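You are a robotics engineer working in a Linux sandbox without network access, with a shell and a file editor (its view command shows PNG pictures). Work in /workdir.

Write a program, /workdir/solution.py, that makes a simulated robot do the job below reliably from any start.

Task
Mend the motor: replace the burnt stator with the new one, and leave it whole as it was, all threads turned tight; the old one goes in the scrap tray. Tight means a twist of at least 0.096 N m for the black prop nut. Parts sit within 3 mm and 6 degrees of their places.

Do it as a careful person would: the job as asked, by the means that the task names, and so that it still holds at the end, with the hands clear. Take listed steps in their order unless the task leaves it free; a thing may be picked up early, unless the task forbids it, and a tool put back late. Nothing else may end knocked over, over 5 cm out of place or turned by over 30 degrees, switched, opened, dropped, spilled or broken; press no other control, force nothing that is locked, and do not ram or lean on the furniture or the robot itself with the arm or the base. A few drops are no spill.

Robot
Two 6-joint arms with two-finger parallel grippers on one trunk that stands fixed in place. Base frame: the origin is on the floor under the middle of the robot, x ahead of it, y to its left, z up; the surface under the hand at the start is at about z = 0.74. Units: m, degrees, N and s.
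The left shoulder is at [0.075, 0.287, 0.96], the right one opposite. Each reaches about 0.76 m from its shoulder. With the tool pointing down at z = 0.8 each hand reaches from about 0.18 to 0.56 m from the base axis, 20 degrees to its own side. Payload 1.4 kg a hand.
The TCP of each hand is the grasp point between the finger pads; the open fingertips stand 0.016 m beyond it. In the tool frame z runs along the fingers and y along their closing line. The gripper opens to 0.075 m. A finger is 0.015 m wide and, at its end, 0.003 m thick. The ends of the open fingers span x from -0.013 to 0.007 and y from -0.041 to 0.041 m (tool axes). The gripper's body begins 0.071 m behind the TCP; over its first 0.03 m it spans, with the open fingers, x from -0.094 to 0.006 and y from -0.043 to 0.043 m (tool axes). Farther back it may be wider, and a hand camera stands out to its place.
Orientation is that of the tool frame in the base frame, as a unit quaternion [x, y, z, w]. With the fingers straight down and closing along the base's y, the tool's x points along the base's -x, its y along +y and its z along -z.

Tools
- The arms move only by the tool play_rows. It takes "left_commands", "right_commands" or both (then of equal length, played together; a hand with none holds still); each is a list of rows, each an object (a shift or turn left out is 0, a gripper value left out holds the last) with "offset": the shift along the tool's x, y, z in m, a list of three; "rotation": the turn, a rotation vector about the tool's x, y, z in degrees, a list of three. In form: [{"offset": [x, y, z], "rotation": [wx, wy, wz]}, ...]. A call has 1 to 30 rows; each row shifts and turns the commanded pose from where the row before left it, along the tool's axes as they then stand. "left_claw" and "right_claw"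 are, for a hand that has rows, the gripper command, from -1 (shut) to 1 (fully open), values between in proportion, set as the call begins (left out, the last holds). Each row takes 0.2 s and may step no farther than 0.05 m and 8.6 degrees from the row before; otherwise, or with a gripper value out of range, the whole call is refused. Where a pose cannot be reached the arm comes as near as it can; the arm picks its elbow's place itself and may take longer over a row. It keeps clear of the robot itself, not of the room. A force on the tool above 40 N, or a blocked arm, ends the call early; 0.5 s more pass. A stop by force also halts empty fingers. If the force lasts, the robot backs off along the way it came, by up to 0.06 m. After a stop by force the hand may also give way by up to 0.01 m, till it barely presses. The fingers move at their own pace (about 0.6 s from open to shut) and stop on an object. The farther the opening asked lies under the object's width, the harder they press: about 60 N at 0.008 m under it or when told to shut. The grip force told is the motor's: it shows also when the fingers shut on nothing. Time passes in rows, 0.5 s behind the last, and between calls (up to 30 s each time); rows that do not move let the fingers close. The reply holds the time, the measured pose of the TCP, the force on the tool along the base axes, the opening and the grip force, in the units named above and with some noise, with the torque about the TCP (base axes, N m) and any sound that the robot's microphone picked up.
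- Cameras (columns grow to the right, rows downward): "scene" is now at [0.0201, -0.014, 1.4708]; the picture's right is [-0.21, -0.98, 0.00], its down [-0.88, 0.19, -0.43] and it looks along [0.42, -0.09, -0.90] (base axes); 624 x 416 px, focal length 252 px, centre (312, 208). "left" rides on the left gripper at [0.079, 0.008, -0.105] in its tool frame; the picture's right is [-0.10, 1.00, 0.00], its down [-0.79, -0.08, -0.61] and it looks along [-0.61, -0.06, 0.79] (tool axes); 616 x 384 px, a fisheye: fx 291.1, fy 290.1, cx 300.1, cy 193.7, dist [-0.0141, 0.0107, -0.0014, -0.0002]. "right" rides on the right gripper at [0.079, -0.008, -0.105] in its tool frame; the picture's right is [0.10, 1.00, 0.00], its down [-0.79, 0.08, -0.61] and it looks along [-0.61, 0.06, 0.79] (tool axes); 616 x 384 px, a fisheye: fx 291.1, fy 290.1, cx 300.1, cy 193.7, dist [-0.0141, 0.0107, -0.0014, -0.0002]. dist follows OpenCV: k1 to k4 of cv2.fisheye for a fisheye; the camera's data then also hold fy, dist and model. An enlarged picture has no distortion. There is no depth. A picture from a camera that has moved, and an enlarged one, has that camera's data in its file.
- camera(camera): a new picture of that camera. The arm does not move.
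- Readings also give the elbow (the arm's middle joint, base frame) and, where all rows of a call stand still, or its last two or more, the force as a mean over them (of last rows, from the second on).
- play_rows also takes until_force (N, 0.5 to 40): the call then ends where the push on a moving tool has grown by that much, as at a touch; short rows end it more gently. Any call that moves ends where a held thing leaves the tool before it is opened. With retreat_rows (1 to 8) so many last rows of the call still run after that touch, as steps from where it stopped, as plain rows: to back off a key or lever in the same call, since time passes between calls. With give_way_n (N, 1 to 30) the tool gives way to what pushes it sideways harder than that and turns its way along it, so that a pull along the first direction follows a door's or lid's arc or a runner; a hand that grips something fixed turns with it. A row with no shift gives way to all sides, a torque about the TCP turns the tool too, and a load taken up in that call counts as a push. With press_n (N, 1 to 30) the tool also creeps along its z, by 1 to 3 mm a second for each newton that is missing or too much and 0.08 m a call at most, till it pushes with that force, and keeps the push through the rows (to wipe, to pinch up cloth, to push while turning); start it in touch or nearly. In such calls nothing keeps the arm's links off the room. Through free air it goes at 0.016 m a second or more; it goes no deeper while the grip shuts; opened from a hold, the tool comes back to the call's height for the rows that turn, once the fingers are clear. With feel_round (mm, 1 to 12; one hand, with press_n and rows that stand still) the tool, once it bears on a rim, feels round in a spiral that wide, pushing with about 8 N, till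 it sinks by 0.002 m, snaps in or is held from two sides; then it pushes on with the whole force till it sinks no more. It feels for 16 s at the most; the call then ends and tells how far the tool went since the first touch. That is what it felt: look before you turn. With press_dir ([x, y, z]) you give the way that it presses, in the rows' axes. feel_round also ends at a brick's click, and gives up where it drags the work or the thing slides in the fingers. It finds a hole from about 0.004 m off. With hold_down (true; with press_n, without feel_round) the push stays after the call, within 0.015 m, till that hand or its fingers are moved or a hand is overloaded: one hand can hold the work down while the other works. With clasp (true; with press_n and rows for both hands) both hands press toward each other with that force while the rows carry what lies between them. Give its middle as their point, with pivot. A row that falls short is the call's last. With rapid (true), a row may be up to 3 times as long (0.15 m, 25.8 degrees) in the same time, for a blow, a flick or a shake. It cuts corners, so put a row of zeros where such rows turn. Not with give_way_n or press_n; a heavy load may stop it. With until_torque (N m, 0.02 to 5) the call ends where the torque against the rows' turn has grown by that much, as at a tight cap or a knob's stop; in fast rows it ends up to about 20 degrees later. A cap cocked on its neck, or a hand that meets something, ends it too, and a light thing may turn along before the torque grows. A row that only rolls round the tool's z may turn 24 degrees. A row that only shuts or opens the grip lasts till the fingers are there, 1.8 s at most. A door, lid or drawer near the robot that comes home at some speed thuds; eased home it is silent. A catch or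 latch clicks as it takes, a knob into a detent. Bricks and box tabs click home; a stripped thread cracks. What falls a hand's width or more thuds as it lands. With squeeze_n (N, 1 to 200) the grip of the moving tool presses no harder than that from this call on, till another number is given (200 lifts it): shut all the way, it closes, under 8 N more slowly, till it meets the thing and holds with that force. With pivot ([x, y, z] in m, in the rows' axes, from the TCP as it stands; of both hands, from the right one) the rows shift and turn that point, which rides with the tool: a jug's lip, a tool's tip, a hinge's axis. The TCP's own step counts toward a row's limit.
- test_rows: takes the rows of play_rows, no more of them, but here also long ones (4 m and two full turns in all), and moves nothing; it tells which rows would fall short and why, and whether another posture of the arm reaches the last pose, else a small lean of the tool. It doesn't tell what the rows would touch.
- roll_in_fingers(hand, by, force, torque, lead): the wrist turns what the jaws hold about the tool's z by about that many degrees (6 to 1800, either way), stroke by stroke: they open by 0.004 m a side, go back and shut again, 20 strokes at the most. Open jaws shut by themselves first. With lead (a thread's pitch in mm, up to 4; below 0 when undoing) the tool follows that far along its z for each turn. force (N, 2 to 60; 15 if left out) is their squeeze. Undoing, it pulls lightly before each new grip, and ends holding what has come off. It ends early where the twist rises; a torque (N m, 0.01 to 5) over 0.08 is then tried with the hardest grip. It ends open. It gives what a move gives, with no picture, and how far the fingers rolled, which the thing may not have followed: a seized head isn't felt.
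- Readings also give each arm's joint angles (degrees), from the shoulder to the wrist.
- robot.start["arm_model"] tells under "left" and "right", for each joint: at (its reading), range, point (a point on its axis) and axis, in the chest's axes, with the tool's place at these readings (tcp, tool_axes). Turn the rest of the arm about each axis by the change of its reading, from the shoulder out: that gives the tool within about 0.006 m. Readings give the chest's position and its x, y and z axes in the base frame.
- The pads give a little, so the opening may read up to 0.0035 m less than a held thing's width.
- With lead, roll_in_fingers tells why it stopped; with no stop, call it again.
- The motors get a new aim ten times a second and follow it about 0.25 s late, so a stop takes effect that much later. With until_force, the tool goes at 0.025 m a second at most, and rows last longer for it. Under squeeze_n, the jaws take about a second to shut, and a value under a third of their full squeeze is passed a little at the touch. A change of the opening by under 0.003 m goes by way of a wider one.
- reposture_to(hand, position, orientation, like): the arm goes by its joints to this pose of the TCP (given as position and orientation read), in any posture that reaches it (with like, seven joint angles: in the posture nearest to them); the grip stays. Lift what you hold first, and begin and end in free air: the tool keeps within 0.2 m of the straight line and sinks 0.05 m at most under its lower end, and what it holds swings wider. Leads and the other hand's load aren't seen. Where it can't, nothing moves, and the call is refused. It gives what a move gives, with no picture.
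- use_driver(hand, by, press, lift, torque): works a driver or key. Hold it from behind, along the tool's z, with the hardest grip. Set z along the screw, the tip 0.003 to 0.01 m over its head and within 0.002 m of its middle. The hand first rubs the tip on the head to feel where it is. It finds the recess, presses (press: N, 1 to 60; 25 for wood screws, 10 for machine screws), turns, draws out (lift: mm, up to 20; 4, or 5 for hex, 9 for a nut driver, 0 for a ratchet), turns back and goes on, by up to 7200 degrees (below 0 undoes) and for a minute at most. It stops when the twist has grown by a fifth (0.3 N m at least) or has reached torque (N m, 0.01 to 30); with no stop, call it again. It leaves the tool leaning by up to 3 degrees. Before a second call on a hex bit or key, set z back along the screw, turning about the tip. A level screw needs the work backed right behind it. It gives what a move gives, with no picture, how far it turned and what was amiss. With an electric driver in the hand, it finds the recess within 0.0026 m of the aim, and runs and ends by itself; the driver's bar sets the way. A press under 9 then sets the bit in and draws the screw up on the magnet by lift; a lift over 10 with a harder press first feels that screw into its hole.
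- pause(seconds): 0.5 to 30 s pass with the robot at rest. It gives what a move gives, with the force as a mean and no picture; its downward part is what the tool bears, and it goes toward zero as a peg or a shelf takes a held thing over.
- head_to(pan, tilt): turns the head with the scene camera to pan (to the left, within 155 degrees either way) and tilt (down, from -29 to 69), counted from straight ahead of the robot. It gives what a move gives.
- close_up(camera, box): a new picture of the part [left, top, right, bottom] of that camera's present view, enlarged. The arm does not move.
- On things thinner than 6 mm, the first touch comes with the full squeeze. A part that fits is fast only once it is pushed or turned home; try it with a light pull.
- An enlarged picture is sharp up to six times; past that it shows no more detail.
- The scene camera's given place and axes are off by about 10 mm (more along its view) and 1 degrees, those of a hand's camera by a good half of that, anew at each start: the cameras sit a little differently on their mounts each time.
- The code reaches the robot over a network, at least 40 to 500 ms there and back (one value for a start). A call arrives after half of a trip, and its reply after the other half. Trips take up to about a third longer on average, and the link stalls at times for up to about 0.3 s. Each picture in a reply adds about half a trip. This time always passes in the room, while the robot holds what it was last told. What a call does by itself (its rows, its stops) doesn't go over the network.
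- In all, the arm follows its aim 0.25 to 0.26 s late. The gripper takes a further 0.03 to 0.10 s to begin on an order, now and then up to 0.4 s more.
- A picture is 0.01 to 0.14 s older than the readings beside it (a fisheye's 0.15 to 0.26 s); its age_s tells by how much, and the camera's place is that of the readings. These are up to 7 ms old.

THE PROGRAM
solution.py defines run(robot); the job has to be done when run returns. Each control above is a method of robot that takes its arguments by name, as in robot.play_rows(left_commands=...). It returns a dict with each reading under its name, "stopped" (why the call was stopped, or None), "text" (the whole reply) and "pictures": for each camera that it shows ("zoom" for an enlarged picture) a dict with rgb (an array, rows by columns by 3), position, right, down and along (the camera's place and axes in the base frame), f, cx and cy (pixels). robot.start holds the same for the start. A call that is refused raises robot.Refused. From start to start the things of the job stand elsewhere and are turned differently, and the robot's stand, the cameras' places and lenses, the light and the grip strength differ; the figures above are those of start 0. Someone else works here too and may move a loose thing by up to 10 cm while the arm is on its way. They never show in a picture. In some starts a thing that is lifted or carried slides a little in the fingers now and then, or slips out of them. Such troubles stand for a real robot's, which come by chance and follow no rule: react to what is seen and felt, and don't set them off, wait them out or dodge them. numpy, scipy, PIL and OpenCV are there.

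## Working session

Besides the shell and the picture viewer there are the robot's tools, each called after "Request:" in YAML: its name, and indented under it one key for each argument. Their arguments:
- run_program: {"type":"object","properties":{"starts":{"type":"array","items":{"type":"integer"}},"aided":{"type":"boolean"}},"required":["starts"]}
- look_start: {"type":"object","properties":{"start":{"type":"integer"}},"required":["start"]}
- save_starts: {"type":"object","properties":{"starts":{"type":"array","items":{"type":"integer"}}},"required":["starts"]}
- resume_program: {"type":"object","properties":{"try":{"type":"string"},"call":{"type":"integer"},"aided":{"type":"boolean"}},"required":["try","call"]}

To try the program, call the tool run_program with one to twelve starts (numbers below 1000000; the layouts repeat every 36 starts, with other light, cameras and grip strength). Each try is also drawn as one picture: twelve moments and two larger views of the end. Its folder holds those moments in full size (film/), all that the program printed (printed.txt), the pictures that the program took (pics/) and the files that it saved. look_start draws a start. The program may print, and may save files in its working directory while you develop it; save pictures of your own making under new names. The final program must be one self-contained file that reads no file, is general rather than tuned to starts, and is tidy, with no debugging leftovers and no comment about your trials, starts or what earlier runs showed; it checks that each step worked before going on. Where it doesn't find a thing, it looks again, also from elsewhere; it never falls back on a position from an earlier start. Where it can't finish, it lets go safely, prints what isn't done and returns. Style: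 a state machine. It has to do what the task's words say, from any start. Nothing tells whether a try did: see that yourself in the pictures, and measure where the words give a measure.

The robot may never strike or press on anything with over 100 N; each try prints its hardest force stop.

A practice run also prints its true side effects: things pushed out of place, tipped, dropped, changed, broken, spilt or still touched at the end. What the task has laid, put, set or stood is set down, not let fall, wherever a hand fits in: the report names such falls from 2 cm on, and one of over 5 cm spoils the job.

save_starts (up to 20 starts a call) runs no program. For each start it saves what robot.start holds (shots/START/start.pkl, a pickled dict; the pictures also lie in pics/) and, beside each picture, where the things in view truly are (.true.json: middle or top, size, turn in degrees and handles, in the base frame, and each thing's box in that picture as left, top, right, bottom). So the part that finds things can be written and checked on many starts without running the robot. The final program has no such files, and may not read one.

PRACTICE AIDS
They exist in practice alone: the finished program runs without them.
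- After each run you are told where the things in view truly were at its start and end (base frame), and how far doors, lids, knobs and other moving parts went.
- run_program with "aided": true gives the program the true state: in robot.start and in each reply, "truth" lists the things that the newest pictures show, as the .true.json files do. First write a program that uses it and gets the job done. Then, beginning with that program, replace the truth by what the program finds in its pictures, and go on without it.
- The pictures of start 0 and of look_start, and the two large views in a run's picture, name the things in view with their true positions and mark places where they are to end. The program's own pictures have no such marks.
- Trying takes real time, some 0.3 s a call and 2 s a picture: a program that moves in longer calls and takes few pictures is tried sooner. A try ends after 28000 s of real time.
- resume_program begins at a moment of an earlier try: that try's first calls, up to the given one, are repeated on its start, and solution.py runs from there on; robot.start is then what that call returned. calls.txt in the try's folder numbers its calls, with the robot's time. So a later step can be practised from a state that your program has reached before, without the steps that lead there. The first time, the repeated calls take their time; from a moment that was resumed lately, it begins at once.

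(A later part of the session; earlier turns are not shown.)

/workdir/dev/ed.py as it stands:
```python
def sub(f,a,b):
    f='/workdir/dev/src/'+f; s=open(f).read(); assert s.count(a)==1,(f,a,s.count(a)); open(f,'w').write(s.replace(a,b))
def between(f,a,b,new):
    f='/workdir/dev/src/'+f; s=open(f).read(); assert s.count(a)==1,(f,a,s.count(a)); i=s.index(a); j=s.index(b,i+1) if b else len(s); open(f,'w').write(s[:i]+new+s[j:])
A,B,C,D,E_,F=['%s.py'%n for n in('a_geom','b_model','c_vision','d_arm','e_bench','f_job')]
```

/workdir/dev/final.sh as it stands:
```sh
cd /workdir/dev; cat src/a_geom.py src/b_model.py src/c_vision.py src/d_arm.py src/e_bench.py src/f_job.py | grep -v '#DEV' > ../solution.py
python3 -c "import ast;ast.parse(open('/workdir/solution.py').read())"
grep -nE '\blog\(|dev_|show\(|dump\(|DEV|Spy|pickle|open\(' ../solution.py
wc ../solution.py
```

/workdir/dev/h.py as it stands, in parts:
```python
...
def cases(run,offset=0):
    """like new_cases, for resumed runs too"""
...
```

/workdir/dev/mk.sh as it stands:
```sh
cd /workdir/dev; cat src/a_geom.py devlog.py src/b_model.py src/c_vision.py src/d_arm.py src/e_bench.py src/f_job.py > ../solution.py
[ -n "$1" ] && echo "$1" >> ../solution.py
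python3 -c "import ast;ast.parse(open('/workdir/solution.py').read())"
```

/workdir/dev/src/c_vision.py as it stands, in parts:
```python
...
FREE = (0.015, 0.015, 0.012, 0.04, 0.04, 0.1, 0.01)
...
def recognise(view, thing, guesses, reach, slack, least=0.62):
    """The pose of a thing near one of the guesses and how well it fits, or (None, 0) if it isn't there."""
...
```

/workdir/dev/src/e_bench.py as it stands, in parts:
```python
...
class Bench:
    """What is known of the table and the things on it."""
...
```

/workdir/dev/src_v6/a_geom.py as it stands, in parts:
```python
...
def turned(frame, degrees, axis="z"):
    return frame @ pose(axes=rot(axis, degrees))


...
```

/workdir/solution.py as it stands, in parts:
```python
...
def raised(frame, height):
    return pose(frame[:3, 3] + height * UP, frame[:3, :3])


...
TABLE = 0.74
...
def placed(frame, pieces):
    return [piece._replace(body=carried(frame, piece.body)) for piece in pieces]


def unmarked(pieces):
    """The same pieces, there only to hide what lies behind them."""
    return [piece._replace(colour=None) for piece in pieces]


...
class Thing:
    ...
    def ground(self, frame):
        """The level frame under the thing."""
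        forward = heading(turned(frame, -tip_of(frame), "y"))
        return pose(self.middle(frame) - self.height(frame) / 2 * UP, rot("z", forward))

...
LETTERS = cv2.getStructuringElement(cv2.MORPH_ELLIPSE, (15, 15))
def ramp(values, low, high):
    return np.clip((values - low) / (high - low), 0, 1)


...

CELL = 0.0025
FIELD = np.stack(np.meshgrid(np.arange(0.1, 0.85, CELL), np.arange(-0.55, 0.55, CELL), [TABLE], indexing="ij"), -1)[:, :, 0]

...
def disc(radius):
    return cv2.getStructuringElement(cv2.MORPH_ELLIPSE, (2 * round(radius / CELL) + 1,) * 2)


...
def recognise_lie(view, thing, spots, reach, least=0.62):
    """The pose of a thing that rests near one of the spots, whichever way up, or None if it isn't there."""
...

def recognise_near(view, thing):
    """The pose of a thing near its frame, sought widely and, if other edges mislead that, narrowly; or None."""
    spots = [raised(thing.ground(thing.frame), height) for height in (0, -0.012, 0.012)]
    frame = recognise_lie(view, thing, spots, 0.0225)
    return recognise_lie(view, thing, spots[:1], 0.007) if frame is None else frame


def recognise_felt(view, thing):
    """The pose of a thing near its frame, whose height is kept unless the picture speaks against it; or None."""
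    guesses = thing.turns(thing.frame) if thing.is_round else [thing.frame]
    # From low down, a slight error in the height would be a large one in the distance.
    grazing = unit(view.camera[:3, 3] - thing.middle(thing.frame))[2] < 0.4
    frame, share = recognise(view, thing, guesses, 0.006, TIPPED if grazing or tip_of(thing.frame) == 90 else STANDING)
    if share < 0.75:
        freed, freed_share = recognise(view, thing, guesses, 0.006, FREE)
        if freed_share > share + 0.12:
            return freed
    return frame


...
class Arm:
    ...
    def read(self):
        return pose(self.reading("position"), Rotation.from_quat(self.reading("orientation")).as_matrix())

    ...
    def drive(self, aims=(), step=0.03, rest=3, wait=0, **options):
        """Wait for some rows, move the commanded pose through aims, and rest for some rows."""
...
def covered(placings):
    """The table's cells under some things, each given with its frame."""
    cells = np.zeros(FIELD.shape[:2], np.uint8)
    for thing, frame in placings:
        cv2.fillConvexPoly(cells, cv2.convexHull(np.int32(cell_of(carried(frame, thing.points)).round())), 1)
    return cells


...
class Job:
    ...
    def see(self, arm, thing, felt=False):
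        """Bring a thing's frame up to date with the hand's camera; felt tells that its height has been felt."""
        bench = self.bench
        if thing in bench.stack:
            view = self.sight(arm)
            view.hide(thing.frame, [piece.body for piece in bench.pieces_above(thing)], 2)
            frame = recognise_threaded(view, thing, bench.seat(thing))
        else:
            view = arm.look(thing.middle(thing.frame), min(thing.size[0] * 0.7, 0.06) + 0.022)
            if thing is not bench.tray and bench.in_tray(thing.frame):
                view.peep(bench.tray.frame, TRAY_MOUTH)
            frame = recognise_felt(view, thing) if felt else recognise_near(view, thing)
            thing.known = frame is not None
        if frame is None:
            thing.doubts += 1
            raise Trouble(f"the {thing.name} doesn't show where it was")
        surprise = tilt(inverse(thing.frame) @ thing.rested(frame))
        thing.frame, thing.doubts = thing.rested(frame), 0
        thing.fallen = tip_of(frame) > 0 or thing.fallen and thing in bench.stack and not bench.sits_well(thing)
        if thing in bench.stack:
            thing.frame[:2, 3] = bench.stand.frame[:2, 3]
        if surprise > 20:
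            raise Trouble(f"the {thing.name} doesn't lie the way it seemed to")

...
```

```bash
cd /workdir/dev && cat > w3.py <<'EOF'
from h import *
S.log=lambda *a:print(*a)
b=Bench()
for n,nm,mk,g,r,s,f in cases('059_start105'):
    if n==230:
        v=mk(); t=b.propeller
        for reach in (.0225,.004):
          for yaw in (0,-5,5):
            recognise(v,t,[turned(g[0],yaw)],reach,FREE)
        recognise(v,t,[turned(g[0],y) for y in (0,-3,3,-6,6)],.0225,FREE)
        break
EOF
./py w3.py; sed -n '/^\[2[12][0-9]\].*\(hold\|floor\|TRUTH long\|recognise\)/p' ../runs/059_start105/log.txt | tail -8 | cut -c1-150
```

```text
recognise propeller q0.20 c0.83 [ 426.9 -384.7  743.7] d [12.9  5.3 -3. ] yaw -35.1 tilt 0.3
recognise propeller q0.26 c1.00 [ 408.4 -386.8  748.8] d [-5.6  3.2  2. ] yaw -40.4 tilt 0.1
recognise propeller q0.18 c1.00 [ 393.7 -391.4  744. ] d [-20.2  -1.4  -2.7] yaw -30.3 tilt 0.2
recognise propeller q0.31 c0.98 [ 412.7 -391.3  737. ] d [-1.2 -1.3 -9.8] yaw -35.9 tilt 0.0
recognise propeller q0.28 c1.00 [ 407.3 -385.8  750.8] d [-6.6  4.2  4. ] yaw -40.8 tilt 0.1
recognise propeller q0.29 c0.93 [ 412.7 -391.3  737.1] d [-1.2 -1.3 -9.7] yaw -29.7 tilt 0.3
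recognise propeller q0.26 c1.00 [ 418.4 -391.8  742.1] d [ 4.5 -1.8 -4.7] yaw -41.8 tilt 0.1
[222] recognise propeller q0.85 c0.95 [ 414.7 -392.2  811.9] d [-0.1  0.1 -0. ] yaw -34.6 tilt 0.4
[222] hold [-1.   0.   6.2] [-0.5 -0.  -0.5]
[223]       TRUTH long propeller [0.386, -0.386] [0.772, 0.788] yaw -125.0 tilt 1
[224]       TRUTH long propeller [0.387, -0.386] [0.75, 0.766] yaw -125.0 tilt 1
[225]       TRUTH long propeller [0.386, -0.386] [0.748, 0.764] yaw -125.0 tilt 2
[226]       TRUTH long propeller [0.385, -0.385] [0.745, 0.765] yaw -125.0 tilt 2
[227] floor 6.7
[228]       TRUTH long propeller [0.383, -0.385] [0.74, 0.75] yaw -136.0 tilt 0
```

```bash
cd /workdir/dev && cat > e_tmp.py <<'EOF'
from ed import *
sub(F,'''            frame = recognise_felt(view, thing) if felt else recognise_near(view, thing)
''','''            spots = [raised(thing.ground(thing.frame), height) for height in (0, -0.012, 0.012)]
            frame = recognise_felt(view, thing) if felt else recognise_lie(view, thing, spots, 0.0225)
''')
between(C,"def recognise_near(","def recognise_felt(","")
EOF
./py e_tmp.py && sh final.sh && awk 'length>120{print FNR": "$0}' ../solution.py && head -12 ../solution.py && cat > un.py <<'EOF'
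import ast,re,collections
s=open('/workdir/solution.py').read(); t=ast.parse(s)
c=collections.Counter(re.findall(r'\w+',s))
for n in ast.walk(t):
    nm=n.name if isinstance(n,(ast.FunctionDef,ast.ClassDef)) else n.id if isinstance(n,ast.Name) and isinstance(n.ctx,ast.Store) else n.attr if isinstance(n,ast.Attribute) and isinstance(n.ctx,ast.Store) else None
    if nm and c[nm]<2: print('unused',nm)
    if isinstance(n,ast.FunctionDef):
        st={x.id for x in ast.walk(n) if isinstance(x,ast.Name) and isinstance(x.ctx,ast.Store)}|{a.arg for a in n.args.args}
        ld={x.id for x in ast.walk(n) if isinstance(x,ast.Name) and isinstance(x.ctx,ast.Load)}
        if st-ld-{'_','self'}: print(n.name,st-ld-{'_','self'})
import builtins
names={x.id for x in ast.walk(t) if isinstance(x,ast.Name) and isinstance(x.ctx,ast.Store)}|{x.arg for x in ast.walk(t) if isinstance(x,ast.arg)}|{x.name for x in ast.walk(t) if isinstance(x,(ast.FunctionDef,ast.ClassDef,ast.ExceptHandler))}|{x.asname or x.name for x in ast.walk(t) if isinstance(x,ast.alias)}|set(dir(builtins))
print('undefined',{x.id for x in ast.walk(t) if isinstance(x,ast.Name)}-names)
EOF
python3 un.py
```

```text
372:                "any": lambda: np.log(self.colours + 0.1) @ (1.2 * np.eye(3) - 0.2),
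 1843 11300 93049 ../solution.py
362:                 "next mat": lambda: ramp(np.hypot(r - 1.04 * g, b - 1.27 * g) / (g + 0.05), 0.16, 0.08) * (light > 0.65),
367:                 "blue": lambda: cv2.morphologyEx(2 * np.maximum(b - np.maximum(g, 0.9 * r), 0), cv2.MORPH_CLOSE, LETTERS),
555: FIELD = np.stack(np.meshgrid(np.arange(0.1, 0.85, CELL), np.arange(-0.55, 0.55, CELL), [TABLE], indexing="ij"), -1)[:, :, 0]
1138:             pieces += placed(part.frame, unmarked(part.pieces) if part is self.propeller or part.fallen else part.pieces)
1149:         under = cv2.dilate(covered((thing, thing.frame) for thing in self.known if thing not in self.stack), disc(0.015))
1543:             arm.drive([raised(arm.aim, press), raised(course[1], climb + lead / 2), raised(course[2], climb + lead)], rest=2)
import contextlib
import itertools
from collections import namedtuple

import cv2
import numpy as np
from scipy.spatial.transform import Rotation

# ---------------------------------------------------------------- geometry

UP = np.array([0.0, 0.0, 1.0])
DOWN = np.diag([-1.0, 1.0, -1.0])
undefined set()
```

```bash
cd /workdir/dev && cat > e_tmp.py <<'EOF'
from ed import *
sub(A,"import contextlib\n",'''"""Mend the motor on the test stand: take it apart, scrap the burnt stator, and build it up with the new one.

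The head's camera finds the things on the table. The hand's camera then tells, from how the stand shows in
it, where the fingers truly are, and touch tells the last millimetres. Job is the state machine:

    survey -> choose -> pick_up -> lay_down | put_on -> survey
                     -> loosen -> set_aside -> lay_down
                     -> tighten | rake -> survey
                     -> check, the end

A step that fails its check leads to recover and a new survey; what is missing there, look_around seeks
with the hands' cameras. After too many troubles, give_up lets go and tells what isn't done.
"""
import contextlib
''')
sub(C,'''"next mat": lambda: ramp(np.hypot(r - 1.04 * g, b - 1.27 * g) / (g + 0.05), 0.16, 0.08) * (light > 0.65),''',
'''"next mat": lambda: (ramp(np.hypot(r - 1.04 * g, b - 1.27 * g) / (g + 0.05), 0.16, 0.08)
                                     * (light > 0.65)),''')
sub(C,'''cv2.morphologyEx(2 * np.maximum(b - np.maximum(g, 0.9 * r), 0), cv2.MORPH_CLOSE, LETTERS),''',
'''cv2.morphologyEx(2 * np.maximum(b - np.maximum(g, 0.9 * r), 0),
                                                 cv2.MORPH_CLOSE, LETTERS),''')
sub(C,'''FIELD = np.stack(np.meshgrid(np.arange(0.1, 0.85, CELL), np.arange(-0.55, 0.55, CELL), [TABLE], indexing="ij"), -1)[:, :, 0]''',
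'''FIELD = np.array([[(x, y, TABLE) for y in np.arange(-0.55, 0.55, CELL)] for x in np.arange(0.1, 0.85, CELL)])''')
sub(C,"CELL = 0.0025\n","# The table's surface as a grid of cells.\nCELL = 0.0025\n")
sub(E_,'''            pieces += placed(part.frame, unmarked(part.pieces) if part is self.propeller or part.fallen else part.pieces)
''','''            unsteady = part is self.propeller or part.fallen
            pieces += placed(part.frame, unmarked(part.pieces) if unsteady else part.pieces)
''')
sub(E_,'''        under = cv2.dilate(covered((thing, thing.frame) for thing in self.known if thing not in self.stack), disc(0.015))
        _, labels, sizes, _ = cv2.connectedComponentsWithStats(green | under)
''','''        under = covered((thing, thing.frame) for thing in self.known if thing not in self.stack)
        _, labels, sizes, _ = cv2.connectedComponentsWithStats(green | cv2.dilate(under, disc(0.015)))
''')
sub(F,'''            arm.drive([raised(arm.aim, press), raised(course[1], climb + lead / 2), raised(course[2], climb + lead)], rest=2)
''','''            stroke = [raised(arm.aim, press), raised(course[1], climb + lead / 2), raised(course[2], climb + lead)]
            arm.drive(stroke, rest=2)
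''')
EOF
./py e_tmp.py && sh final.sh && awk 'length>120{print FNR": "$0}' ../solution.py; python3 un.py; cp ../solution.py final_v2.py; rm -rf src_v7; cp -r src src_v7; sh mk.sh "DEV_TROUBLES=10"
```

```text
387:                "any": lambda: np.log(self.colours + 0.1) @ (1.2 * np.eye(3) - 0.2),
 1861 11441 93949 ../solution.py
undefined set()
```

Request:
run_program:
  starts: [110,111,112,114,116,118,133,137]
  aided: true

```text
start 110: the program ran to its end; ended at 1311 s after 733 calls; force stops 0; side effects: none; picture: runs/061_start110/film.png
truly, at the start (base frame, m): motor test stand middle [0.346, -0.153, 0.798], turned -146.0 degrees; stator middle [0.533, 0.093, 0.748], turned -51.0 degrees; motor bell middle [0.346, -0.153, 0.805], turned -146.0 degrees; long propeller middle [0.346, -0.153, 0.821], turned -56.0 degrees; orange collar middle [0.346, -0.153, 0.83], turned -146.0 degrees; black prop nut middle [0.346, -0.153, 0.841], turned -146.0 degrees; red spinner middle [0.346, -0.153, 0.858], turned -146.0 degrees; burnt stator middle [0.346, -0.153, 0.794], turned -146.0 degrees; scrap top [0.474, -0.011, 0.744], turned -100.0 degrees; red motor arm middle [0.34, -0.47, 0.76], turned -45.0 degrees; silver motor arm middle [0.296, -0.514, 0.76], turned -45.0 degrees; motor leaflet middle [0.603, -0.252, 0.873], turned -142.0 degrees; silver motor arm middle [0.252, -0.557, 0.76], turned -45.0 degrees; blue flight controller middle [0.439, -0.577, 0.744], turned -135.0 degrees; red motor arm middle [0.208, -0.601, 0.76], turned -45.0 degrees; green canopy middle [0.389, -0.641, 0.75], turned -135.0 degrees
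truly, at the end (base frame, m): motor test stand middle [0.346, -0.154, 0.798], turned -146.0 degrees; stator middle [0.346, -0.154, 0.794], turned -26.0 degrees; motor bell middle [0.346, -0.154, 0.805], turned -146.0 degrees; long propeller middle [0.346, -0.154, 0.821], turned -56.0 degrees; orange collar middle [0.346, -0.154, 0.83], turned -143.0 degrees; black prop nut middle [0.346, -0.154, 0.841], turned -55.0 degrees; red spinner middle [0.346, -0.154, 0.858], turned -145.0 degrees; burnt stator middle [0.472, -0.014, 0.752], turned -145.0 degrees; scrap top [0.475, -0.01, 0.744], turned -100.0 degrees; silver motor arm middle [0.296, -0.514, 0.76], turned -45.0 degrees; red motor arm middle [0.34, -0.47, 0.76], turned -45.0 degrees; silver motor arm middle [0.252, -0.557, 0.76], turned -45.0 degrees; red motor arm middle [0.208, -0.601, 0.76], turned -45.0 degrees; blue flight controller middle [0.439, -0.577, 0.744], turned -135.0 degrees; green canopy middle [0.389, -0.641, 0.75], turned -135.0 degrees; green power board middle [0.329, -0.701, 0.748], turned -135.0 degrees
The motor is mended, and the burnt stator lies in the scrap tray.

start 111: the program ran to its end; ended at 1415 s after 719 calls; force stops 0; side effects: none; picture: runs/061_start111/film.png
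truly, at the start (base frame, m): motor test stand middle [0.447, -0.038, 0.798], turned -147.0 degrees; stator middle [0.255, -0.132, 0.748], turned 35.0 degrees; motor bell middle [0.447, -0.038, 0.805], turned -147.0 degrees; long propeller middle [0.447, -0.038, 0.821], turned -57.0 degrees; orange collar middle [0.447, -0.038, 0.83], turned -147.0 degrees; black prop nut middle [0.447, -0.038, 0.841], turned -147.0 degrees; red spinner middle [0.447, -0.038, 0.858], turned -147.0 degrees; burnt stator middle [0.447, -0.038, 0.794], turned -147.0 degrees; scrap top [0.554, 0.09, 0.744], turned -135.0 degrees; motor leaflet middle [0.544, -0.24, 0.873], turned -143.0 degrees; scrap tray middle [0.554, 0.09, 0.752], turned -135.0 degrees; red motor arm middle [0.34, -0.47, 0.76], turned -45.0 degrees
truly, at the end (base frame, m): motor test stand middle [0.447, -0.038, 0.798], turned -147.0 degrees; stator middle [0.447, -0.038, 0.794], turned 93.0 degrees; motor bell middle [0.447, -0.038, 0.805], turned -147.0 degrees; long propeller middle [0.447, -0.038, 0.821], turned -57.0 degrees; orange collar middle [0.447, -0.038, 0.83], turned -147.0 degrees; black prop nut middle [0.447, -0.038, 0.841], turned -58.0 degrees; red spinner middle [0.447, -0.038, 0.858], turned -146.0 degrees; burnt stator middle [0.551, 0.09, 0.752], turned -120.0 degrees; scrap top [0.554, 0.09, 0.744], turned -135.0 degrees; silver motor arm middle [0.296, -0.514, 0.76], turned -45.0 degrees; red motor arm middle [0.34, -0.47, 0.76], turned -45.0 degrees; silver motor arm middle [0.252, -0.557, 0.76], turned -45.0 degrees; red motor arm middle [0.208, -0.601, 0.76], turned -45.0 degrees; blue flight controller middle [0.439, -0.577, 0.744], turned -135.0 degrees; green canopy middle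 [0.389, -0.641, 0.75], turned -135.0 degrees; motor leaflet middle [0.544, -0.24, 0.873], turned -143.0 degrees
The motor is mended, and the burnt stator lies in the scrap tray.

start 112: the program ran to its end; ended at 1222 s after 746 calls; force stops 0; side effects: none; picture: runs/061_start112/film.png
truly, at the start (base frame, m): motor test stand middle [0.492, -0.136, 0.798], turned -116.0 degrees; stator middle [0.376, -0.014, 0.748], turned 26.0 degrees; motor bell middle [0.492, -0.136, 0.805], turned -116.0 degrees; long propeller middle [0.492, -0.136, 0.821], turned -26.0 degrees; orange collar middle [0.492, -0.136, 0.83], turned -116.0 degrees; black prop nut middle [0.492, -0.136, 0.841], turned -116.0 degrees; red spinner middle [0.492, -0.136, 0.858], turned -116.0 degrees; burnt stator middle [0.492, -0.136, 0.794], turned -116.0 degrees; scrap top [0.554, 0.09, 0.744], turned -135.0 degrees; scrap tray middle [0.554, 0.09, 0.752], turned -135.0 degrees; red motor arm middle [0.34, -0.47, 0.76], turned -45.0 degrees; motor leaflet middle [0.648, -0.32, 0.873], turned -122.0 degrees; silver motor arm middle [0.296, -0.514, 0.76], turned -45.0 degrees
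truly, at the end (base frame, m): motor test stand middle [0.491, -0.136, 0.798], turned -116.0 degrees; stator middle [0.491, -0.136, 0.794], turned -25.0 degrees; motor bell middle [0.491, -0.135, 0.805], turned -116.0 degrees; long propeller middle [0.491, -0.135, 0.821], turned -26.0 degrees; orange collar middle [0.491, -0.136, 0.83], turned -116.0 degrees; black prop nut middle [0.491, -0.136, 0.841], turned -35.0 degrees; red spinner middle [0.491, -0.136, 0.858], turned -116.0 degrees; burnt stator middle [0.549, 0.089, 0.752], turned 60.0 degrees; scrap top [0.554, 0.09, 0.744], turned -135.0 degrees; silver motor arm middle [0.296, -0.514, 0.76], turned -45.0 degrees; red motor arm middle [0.34, -0.47, 0.76], turned -45.0 degrees; silver motor arm middle [0.252, -0.557, 0.76], turned -45.0 degrees; red motor arm middle [0.208, -0.601, 0.76], turned -45.0 degrees; blue flight controller middle [0.439, -0.577, 0.744], turned -135.0 degrees; green canopy middle [0.389, -0.641, 0.75], turned -135.0 degrees; green power board middle [0.329, -0.701, 0.748], turned -135.0 degrees
pick_up: the prop nut doesn't show where it was
The motor is mended, and the burnt stator lies in the scrap tray.

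start 114: the program ran to its end; ended at 1481 s after 789 calls; force stops 0; side effects: none; picture: runs/061_start114/film.png
truly, at the start (base frame, m): motor test stand middle [0.475, -0.212, 0.798], turned -173.0 degrees; stator middle [0.519, 0.037, 0.748], turned -133.0 degrees; motor bell middle [0.475, -0.212, 0.805], turned -173.0 degrees; long propeller middle [0.475, -0.212, 0.821], turned -83.0 degrees; orange collar middle [0.475, -0.212, 0.83], turned -173.0 degrees; black prop nut middle [0.475, -0.212, 0.841], turned -173.0 degrees; red spinner middle [0.475, -0.212, 0.858], turned -173.0 degrees; burnt stator middle [0.475, -0.212, 0.794], turned -173.0 degrees; scrap top [0.608, -0.047, 0.744], turned -170.0 degrees; red motor arm middle [0.41, -0.47, 0.76], turned -45.0 degrees; silver motor arm middle [0.367, -0.514, 0.76], turned -45.0 degrees; silver motor arm middle [0.323, -0.557, 0.76], turned -45.0 degrees; red motor arm middle [0.279, -0.601, 0.76], turned -45.0 degrees
truly, at the end (base frame, m): motor test stand middle [0.475, -0.212, 0.798], turned -173.0 degrees; stator middle [0.476, -0.212, 0.794], turned -114.0 degrees; motor bell middle [0.476, -0.211, 0.805], turned -173.0 degrees; long propeller middle [0.476, -0.212, 0.821], turned -83.0 degrees; orange collar middle [0.476, -0.211, 0.83], turned -172.0 degrees; black prop nut middle [0.475, -0.212, 0.841], turned -140.0 degrees; red spinner middle [0.475, -0.212, 0.858], turned -173.0 degrees; burnt stator middle [0.601, -0.048, 0.752], turned 160.0 degrees; scrap top [0.608, -0.047, 0.744], turned -170.0 degrees; silver motor arm middle [0.323, -0.557, 0.76], turned -45.0 degrees; silver motor arm middle [0.367, -0.514, 0.76], turned -45.0 degrees; red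 motor arm middle [0.279, -0.601, 0.76], turned -45.0 degrees; red motor arm middle [0.41, -0.47, 0.76], turned -45.0 degrees; green canopy middle [0.46, -0.641, 0.75], turned -135.0 degrees; blue flight controller middle [0.509, -0.577, 0.744], turned -135.0 degrees; green power board middle [0.4, -0.701, 0.748], turned -135.0 degrees
pick_up: the new stator doesn't show where it was
The motor is mended, and the burnt stator lies in the scrap tray.

start 116: the program ran to its end; ended at 1519 s after 761 calls; force stops 0; side effects: none; picture: runs/061_start116/film.png
truly, at the start (base frame, m): motor test stand middle [0.428, -0.083, 0.798], turned -136.0 degrees; stator middle [0.51, 0.033, 0.748], turned 61.0 degrees; motor bell middle [0.428, -0.083, 0.805], turned -136.0 degrees; long propeller middle [0.428, -0.083, 0.821], turned -46.0 degrees; orange collar middle [0.428, -0.083, 0.83], turned -136.0 degrees; black prop nut middle [0.428, -0.083, 0.841], turned -136.0 degrees; red spinner middle [0.428, -0.083, 0.858], turned -136.0 degrees; burnt stator middle [0.428, -0.083, 0.794], turned -136.0 degrees; scrap top [0.624, 0.09, 0.744], turned -135.0 degrees; red motor arm middle [0.41, -0.47, 0.76], turned -45.0 degrees; scrap tray middle [0.624, 0.09, 0.752], turned -135.0 degrees
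truly, at the end (base frame, m): motor test stand middle [0.428, -0.083, 0.798], turned -136.0 degrees; stator middle [0.428, -0.084, 0.794], turned 104.0 degrees; motor bell middle [0.428, -0.083, 0.805], turned -135.0 degrees; long propeller middle [0.428, -0.083, 0.821], turned -45.0 degrees; orange collar middle [0.428, -0.083, 0.83], turned -135.0 degrees; black prop nut middle [0.428, -0.083, 0.841], turned -47.0 degrees; red spinner middle [0.428, -0.083, 0.858], turned -136.0 degrees; burnt stator middle [0.626, 0.087, 0.752], turned -106.0 degrees; scrap top [0.625, 0.09, 0.744], turned -135.0 degrees; silver motor arm middle [0.367, -0.514, 0.76], turned -45.0 degrees; silver motor arm middle [0.323, -0.557, 0.76], turned -45.0 degrees; red motor arm middle [0.41, -0.47, 0.76], turned -45.0 degrees; red motor arm middle [0.279, -0.601, 0.76], turned -45.0 degrees; green canopy middle [0.46, -0.641, 0.75], turned -135.0 degrees; blue flight controller middle [0.509, -0.577, 0.744], turned -135.0 degrees; green power board middle [0.4, -0.701, 0.748], turned -135.0 degrees
pick_up: the propeller doesn't show where it was
The motor is mended, and the burnt stator lies in the scrap tray.

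start 118: the program ran to its end; ended at 674 s after 342 calls; force stops 0; side effects: none; picture: runs/061_start118/film.png
truly, at the start (base frame, m): motor test stand middle [0.386, -0.17, 0.798], turned -177.0 degrees; stator middle [0.187, -0.264, 0.748], turned -74.0 degrees; motor bell middle [0.386, -0.17, 0.805], turned -177.0 degrees; long propeller middle [0.386, -0.17, 0.821], turned -87.0 degrees; orange collar middle [0.386, -0.17, 0.83], turned -177.0 degrees; black prop nut middle [0.386, -0.17, 0.841], turned -177.0 degrees; red spinner middle [0.386, -0.17, 0.858], turned -177.0 degrees; burnt stator middle [0.386, -0.17, 0.794], turned -177.0 degrees; scrap top [0.483, 0.019, 0.744], turned -135.0 degrees; motor leaflet middle [0.535, -0.345, 0.873], turned -134.0 degrees; scrap tray middle [0.483, 0.019, 0.752], turned -135.0 degrees; red motor arm middle [0.269, -0.54, 0.76], turned -45.0 degrees; silver motor arm middle [0.225, -0.584, 0.76], turned -45.0 degrees
truly, at the end (base frame, m): motor test stand middle [0.386, -0.17, 0.798], turned -177.0 degrees; stator middle [0.187, -0.264, 0.748], turned -74.0 degrees; motor bell middle [0.294, -0.33, 0.751], turned -165.0 degrees; long propeller middle [0.304, -0.08, 0.745], turned -40.0 degrees; orange collar middle [0.386, 0.043, 0.744], turned -76.0 degrees; black prop nut middle [0.292, -0.26, 0.746], turned 152.0 degrees; red spinner middle [0.389, -0.073, 0.75], turned -164.0 degrees; burnt stator middle [0.481, 0.017, 0.752], turned -165.0 degrees; scrap top [0.483, 0.019, 0.744], turned -135.0 degrees; red motor arm middle [0.269, -0.54, 0.76], turned -45.0 degrees; silver motor arm middle [0.225, -0.584, 0.76], turned -45.0 degrees; silver motor arm middle [0.181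, -0.628, 0.76], turned -45.0 degrees; motor leaflet middle [0.535, -0.345, 0.873], turned -134.0 degrees; blue flight controller middle [0.368, -0.648, 0.744], turned -135.0 degrees; red motor arm middle [0.138, -0.672, 0.76], turned -45.0 degrees; green canopy middle [0.318, -0.711, 0.75], turned -135.0 degrees
pick_up: the fingers met something on their way down beside the new stator
choose: no way was found to move the new stator
pick_up: the fingers met something on their way down beside the new stator
choose: no way was found to move the new stator
pick_up: the fingers met something on their way down beside the new stator
choose: no way was found to move the new stator
pick_up: the fingers met something on their way down beside the new stator
choose: no way was found to move the new stator
pick_up: the fingers met something on their way down beside the new stator
choose: no way was found to move the new stator

start 133: the program ran to its end; ended at 1120 s after 683 calls; force stops 0; side effects: none; picture: runs/061_start133/film.png
truly, at the start (base frame, m): motor test stand middle [0.407, 0.06, 0.798], turned -74.0 degrees; stator middle [0.369, 0.311, 0.748], turned -113.0 degrees; motor bell middle [0.407, 0.06, 0.805], turned -74.0 degrees; long propeller middle [0.407, 0.06, 0.821], turned 16.0 degrees; orange collar middle [0.407, 0.06, 0.83], turned -74.0 degrees; black prop nut middle [0.407, 0.06, 0.841], turned -74.0 degrees; red spinner middle [0.407, 0.06, 0.858], turned -74.0 degrees; burnt stator middle [0.407, 0.06, 0.794], turned -74.0 degrees; scrap top [0.225, 0.181, 0.744], turned -141.0 degrees; scrap tray middle [0.225, 0.181, 0.752], turned -141.0 degrees; motor leaflet middle [0.647, 0.209, 0.873], turned -107.0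 degrees; red motor arm middle [0.522, -0.192, 0.76], turned 0.0 degrees; silver motor arm middle [0.522, -0.254, 0.76], turned 0.0 degrees
truly, at the end (base frame, m): motor test stand middle [0.407, 0.06, 0.798], turned -74.0 degrees; stator middle [0.407, 0.06, 0.794], turned 166.0 degrees; motor bell middle [0.407, 0.06, 0.805], turned -74.0 degrees; long propeller middle [0.407, 0.06, 0.821], turned 15.0 degrees; orange collar middle [0.407, 0.06, 0.83], turned -75.0 degrees; black prop nut middle [0.407, 0.06, 0.841], turned 28.0 degrees; red spinner middle [0.407, 0.06, 0.858], turned -74.0 degrees; burnt stator middle [0.217, 0.176, 0.752], turned 99.0 degrees; scrap top [0.225, 0.181, 0.744], turned -140.0 degrees; scrap tray middle [0.225, 0.181, 0.752], turned -140.0 degrees; red motor arm middle [0.522, -0.378, 0.76], turned 0.0 degrees; silver motor arm middle [0.522, -0.316, 0.76], turned 0.0 degrees
The motor is mended, and the burnt stator lies in the scrap tray.

start 137: the program ran to its end; ended at 1261 s after 778 calls; force stops 0; side effects: none; picture: runs/061_start137/film.png
truly, at the start (base frame, m): motor test stand middle [0.377, 0.022, 0.798], turned -157.0 degrees; stator middle [0.22, -0.09, 0.748], turned -84.0 degrees; motor bell middle [0.377, 0.022, 0.805], turned -157.0 degrees; long propeller middle [0.377, 0.022, 0.821], turned -67.0 degrees; orange collar middle [0.377, 0.022, 0.83], turned -157.0 degrees; black prop nut middle [0.377, 0.022, 0.841], turned -157.0 degrees; red spinner middle [0.377, 0.022, 0.858], turned -157.0 degrees; burnt stator middle [0.377, 0.022, 0.794], turned -157.0 degrees; scrap top [0.518, 0.125, 0.744], turned -135.0 degrees; scrap tray middle [0.518, 0.125, 0.752],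 turned -135.0 degrees; motor leaflet middle [0.645, -0.21, 0.873], turned -114.0 degrees; red motor arm middle [0.304, -0.434, 0.76], turned -45.0 degrees; silver motor arm middle [0.261, -0.478, 0.76], turned -45.0 degrees
truly, at the end (base frame, m): motor test stand middle [0.377, 0.022, 0.798], turned -157.0 degrees; stator middle [0.377, 0.022, 0.794], turned -128.0 degrees; motor bell middle [0.378, 0.022, 0.805], turned -156.0 degrees; long propeller middle [0.378, 0.021, 0.821], turned -67.0 degrees; orange collar middle [0.378, 0.021, 0.83], turned -157.0 degrees; black prop nut middle [0.377, 0.022, 0.841], turned -91.0 degrees; red spinner middle [0.377, 0.022, 0.858], turned -157.0 degrees; burnt stator middle [0.517, 0.129, 0.752], turned 165.0 degrees; scrap top [0.518, 0.125, 0.744], turned -135.0 degrees; silver motor arm middle [0.261, -0.478, 0.76], turned -45.0 degrees; red motor arm middle [0.304, -0.434, 0.76], turned -45.0 degrees; silver motor arm middle [0.217, -0.522, 0.76], turned -45.0 degrees; red motor arm middle [0.173, -0.566, 0.76], turned -45.0 degrees; blue flight controller middle [0.403, -0.542, 0.744], turned -135.0 degrees; green canopy middle [0.354, -0.605, 0.75], turned -135.0 degrees; green power board middle [0.294, -0.665, 0.748], turned -135.0 degrees
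pick_up: the burnt stator is no longer in the fingers
pick_up: the new stator is no longer in the fingers
The motor is mended, and the burnt stator lies in the scrap tray.
```

```bash
cd /workdir/runs && grep -B4 "TROUBLE" 061_start137/log.txt | cut -c1-200; for r in 061_start110 061_start137; do grep "squeeze_n': 200" $r/log.txt | sed -E 's/.* w //' | awk '{k=int($1); if(!(k in s)){s[k]=1; printf "%s/%s ",$1,$2}}'; grep twists $r/log.txt; done; sed -n '/MOVE new stator/,/TROUBLE no way/p' 061_start118/log.txt | head -24 | cut -c1-180; grep "MOVE new" 061_start118/log.txt | cut -c1-100
```

```text
 .297 l 3  t 501.0 p [374.9  30.4 796.9] lag [ 0.9 -0.6 -0.7] [0.2 0.1 0.3] F [-0.6, 0.72, -0.58] Tz 0.03 w 33.6 49.4 
 .298 l 3  t 502.2 p [375.3  30.7 797.2] lag [ 1.2 -0.3 -1.5] [ 0.2 -0.   0.3] F [-0.95, 0.97, -0.88] Tz 0.02 w 33.6 49.5 
[299]       TRUTH burnt stator [0.379, 0.021] [0.796, 0.823] yaw -162.0 tilt 16
 .299 l 17  t 505.0 p [374.7  31.3 849.6] lag [  0.7   0.2 -28.2] [0.3 0.2 0.3] F [0.5, 0.1, 1.1] Tz 0.02 w 24.8 0.1 stopped in row 12 (left hand): the held thing left the tool; the commanded pose is 
[300] TROUBLE the burnt stator is no longer in the fingers
--
[358]       TRUTH stator [0.221, -0.089] [0.74, 0.756] yaw -84.0 tilt 0
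 .358 r 2 {'squeeze_n': 200, 'right_claw': -0.339} t 616.7 p [214.5 -78.1 748.7] lag [-0.3 -1.1  0.2] [-0.1  0.3 -0.4] F [-1.04, -1.0, 2.3] Tz -0.05 w 33.8 48.4 
[359]       TRUTH stator [0.224, -0.087] [0.74, 0.756] yaw -83.0 tilt 0
 .359 r 6  t 618.4 p [214.5 -78.2 771.3] lag [-0.4 -1.1 -2.2] [-0.   0.3 -0.3] F [0.27, 0.03, -1.12] Tz -0.02 w 25.0 0.2 
[359] TROUBLE the new stator is no longer in the fingers
16.8/44.2 22.8/48.7 17.7/53.8 20.8/49.1 40.9/48.4 33.7/47.5 [678] twists [0.17, 0.47]
16.6/47.7 22.8/51.2 17.8/46.4 20.8/50.2 40.8/51.4 33.6/49.6 34.2/52.4 [719] twists [0.11, 0.13, 0.16, 0.19, 0.19, 0.2, 0.21, 0.47]
[293] MOVE new stator right cost 6.41 lean -30 yaws [-14, 90] goal [ 0.2475 -0.225   0.74  ] 90
[293] STATE pick_up new stator cpu 26
 .294 r 16 {'right_claw': 0.328} t 564.1 p [ 186.5 -271.6  800.8] lag [-0.9 -2.4  1.8] [-0.3  0.2  0.8] F [-0.06, -0.12, 0.72] Tz 0.04 w 49.7 0.0 
[295] recognise new stator q0.91 c0.27 [ 179.7 -272.1  733. ] d [-1.1 -3.  -7. ] yaw -13.5 tilt 0.3
[295] recognise new stator q0.90 c0.27 [ 179.7 -272.1  732.9] d [-1.  -3.   4.9] yaw -13.5 tilt 0.3
[295] recognise new stator q0.74 c0.26 [ 179.5 -272.   737.9] d [ -1.2  -2.9 -14.1] yaw -13.4 tilt 0.2
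 .296 r 7  t 567.4 p [ 178.3 -272.8  762.1] lag [-1.3 -0.8  2.1] [-0.4  0.4 -0.3] F [0.08, 0.1, 0.77] Tz -0.02 w 49.7 0.0 
 .297 r 7  t 569.6 p [ 174.6 -273.4  751. ] lag [-4.8 -1.2  7.9] [-0.6  1.6 -0.4] F [1.75, 1.82, 17.7] Tz 0.27 w 49.4 0.0 
[298]       TRUTH motor bell [0.292, -0.33] [0.74, 0.762] yaw -164.0 tilt 0
 .298 r 3  t 571.0 p [ 176.4 -273.4  752. ] lag [-3.2 -1.3  1. ] [-0.6  0.7 -0.3] F [0.63, 0.31, -0.57] Tz -0.01 w 49.7 0.1 
[298] floor 11.6
[298] TROUBLE the fingers met something on their way down beside the new stator
[298] STATE recover new stator cpu 27
[298] STATE survey new stator cpu 27
[299]       TRUTH motor bell [0.292, -0.33] [0.74, 0.762] yaw -165.0 tilt 0
 .299 r 15  t 574.8 p [ 218.3 -406.9 1009.3] lag [-0.4 -1.8 -0.7] [-0.1 -0.1 -0.7] F [-0.23, -0.21, -0.31] Tz -0.02 w 49.7 0.0 
[300] mat shares {'motor': 0.01, 'scrap': 0.0, 'spinn': 0.03, 'new s': 0.0, 'colla': 0.0, 'prope': 0.22, 'bell': 0.32, 'burnt': 0.0, 'prop ': 0.4}
[300] recognise spinner q1.00 c0.81 [387.4 -76.  739.1] d [ 0.7 -0.6 -0.9] yaw 0.0 tilt 0.1
[300] recognise new stator q0.00 c0.00 [ 180.5 -270.3  739.7] d [ 0.9  1.7 -0.3] yaw 0.1 tilt 0.0
[300] recognise collar q1.00 c0.81 [384.5  41.8 739. ] d [ 1.6  1.6 -1. ] yaw 0.0 tilt 0.0
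[300] recognise bell q0.99 c0.79 [ 287.4 -336.4  740.7] d [-1.6  0.6  0.7] yaw 14.2 tilt 0.3
[300] recognise prop nut q1.00 c0.39 [ 287.6 -264.6  739.3] d [-0.3 -0.1 -0.7] yaw 0.1 tilt 0.0
[300] STATE choose new stator cpu 28
[300] TROUBLE no way was found to move the new stator
[293] MOVE new stator right cost 6.41 lean -30 yaws [-14, 90] goal [ 0.2475 -0.225   0.74  ] 90
[303] MOVE new stator right cost 7.18 lean -30 yaws [-14, 90] goal [ 0.2475 -0.225   0.74  ] 90
[314] MOVE new stator right cost 7.93 lean -30 yaws [-14, 90] goal [ 0.2475 -0.225   0.74  ] 90
[324] MOVE new stator right cost 8.55 lean -30 yaws [-14, 90] goal [ 0.2475 -0.225   0.74  ] 90
[334] MOVE new stator right cost 9.31 lean -30 yaws [-14, 90] goal [ 0.2475 -0.225   0.74  ] 90
```

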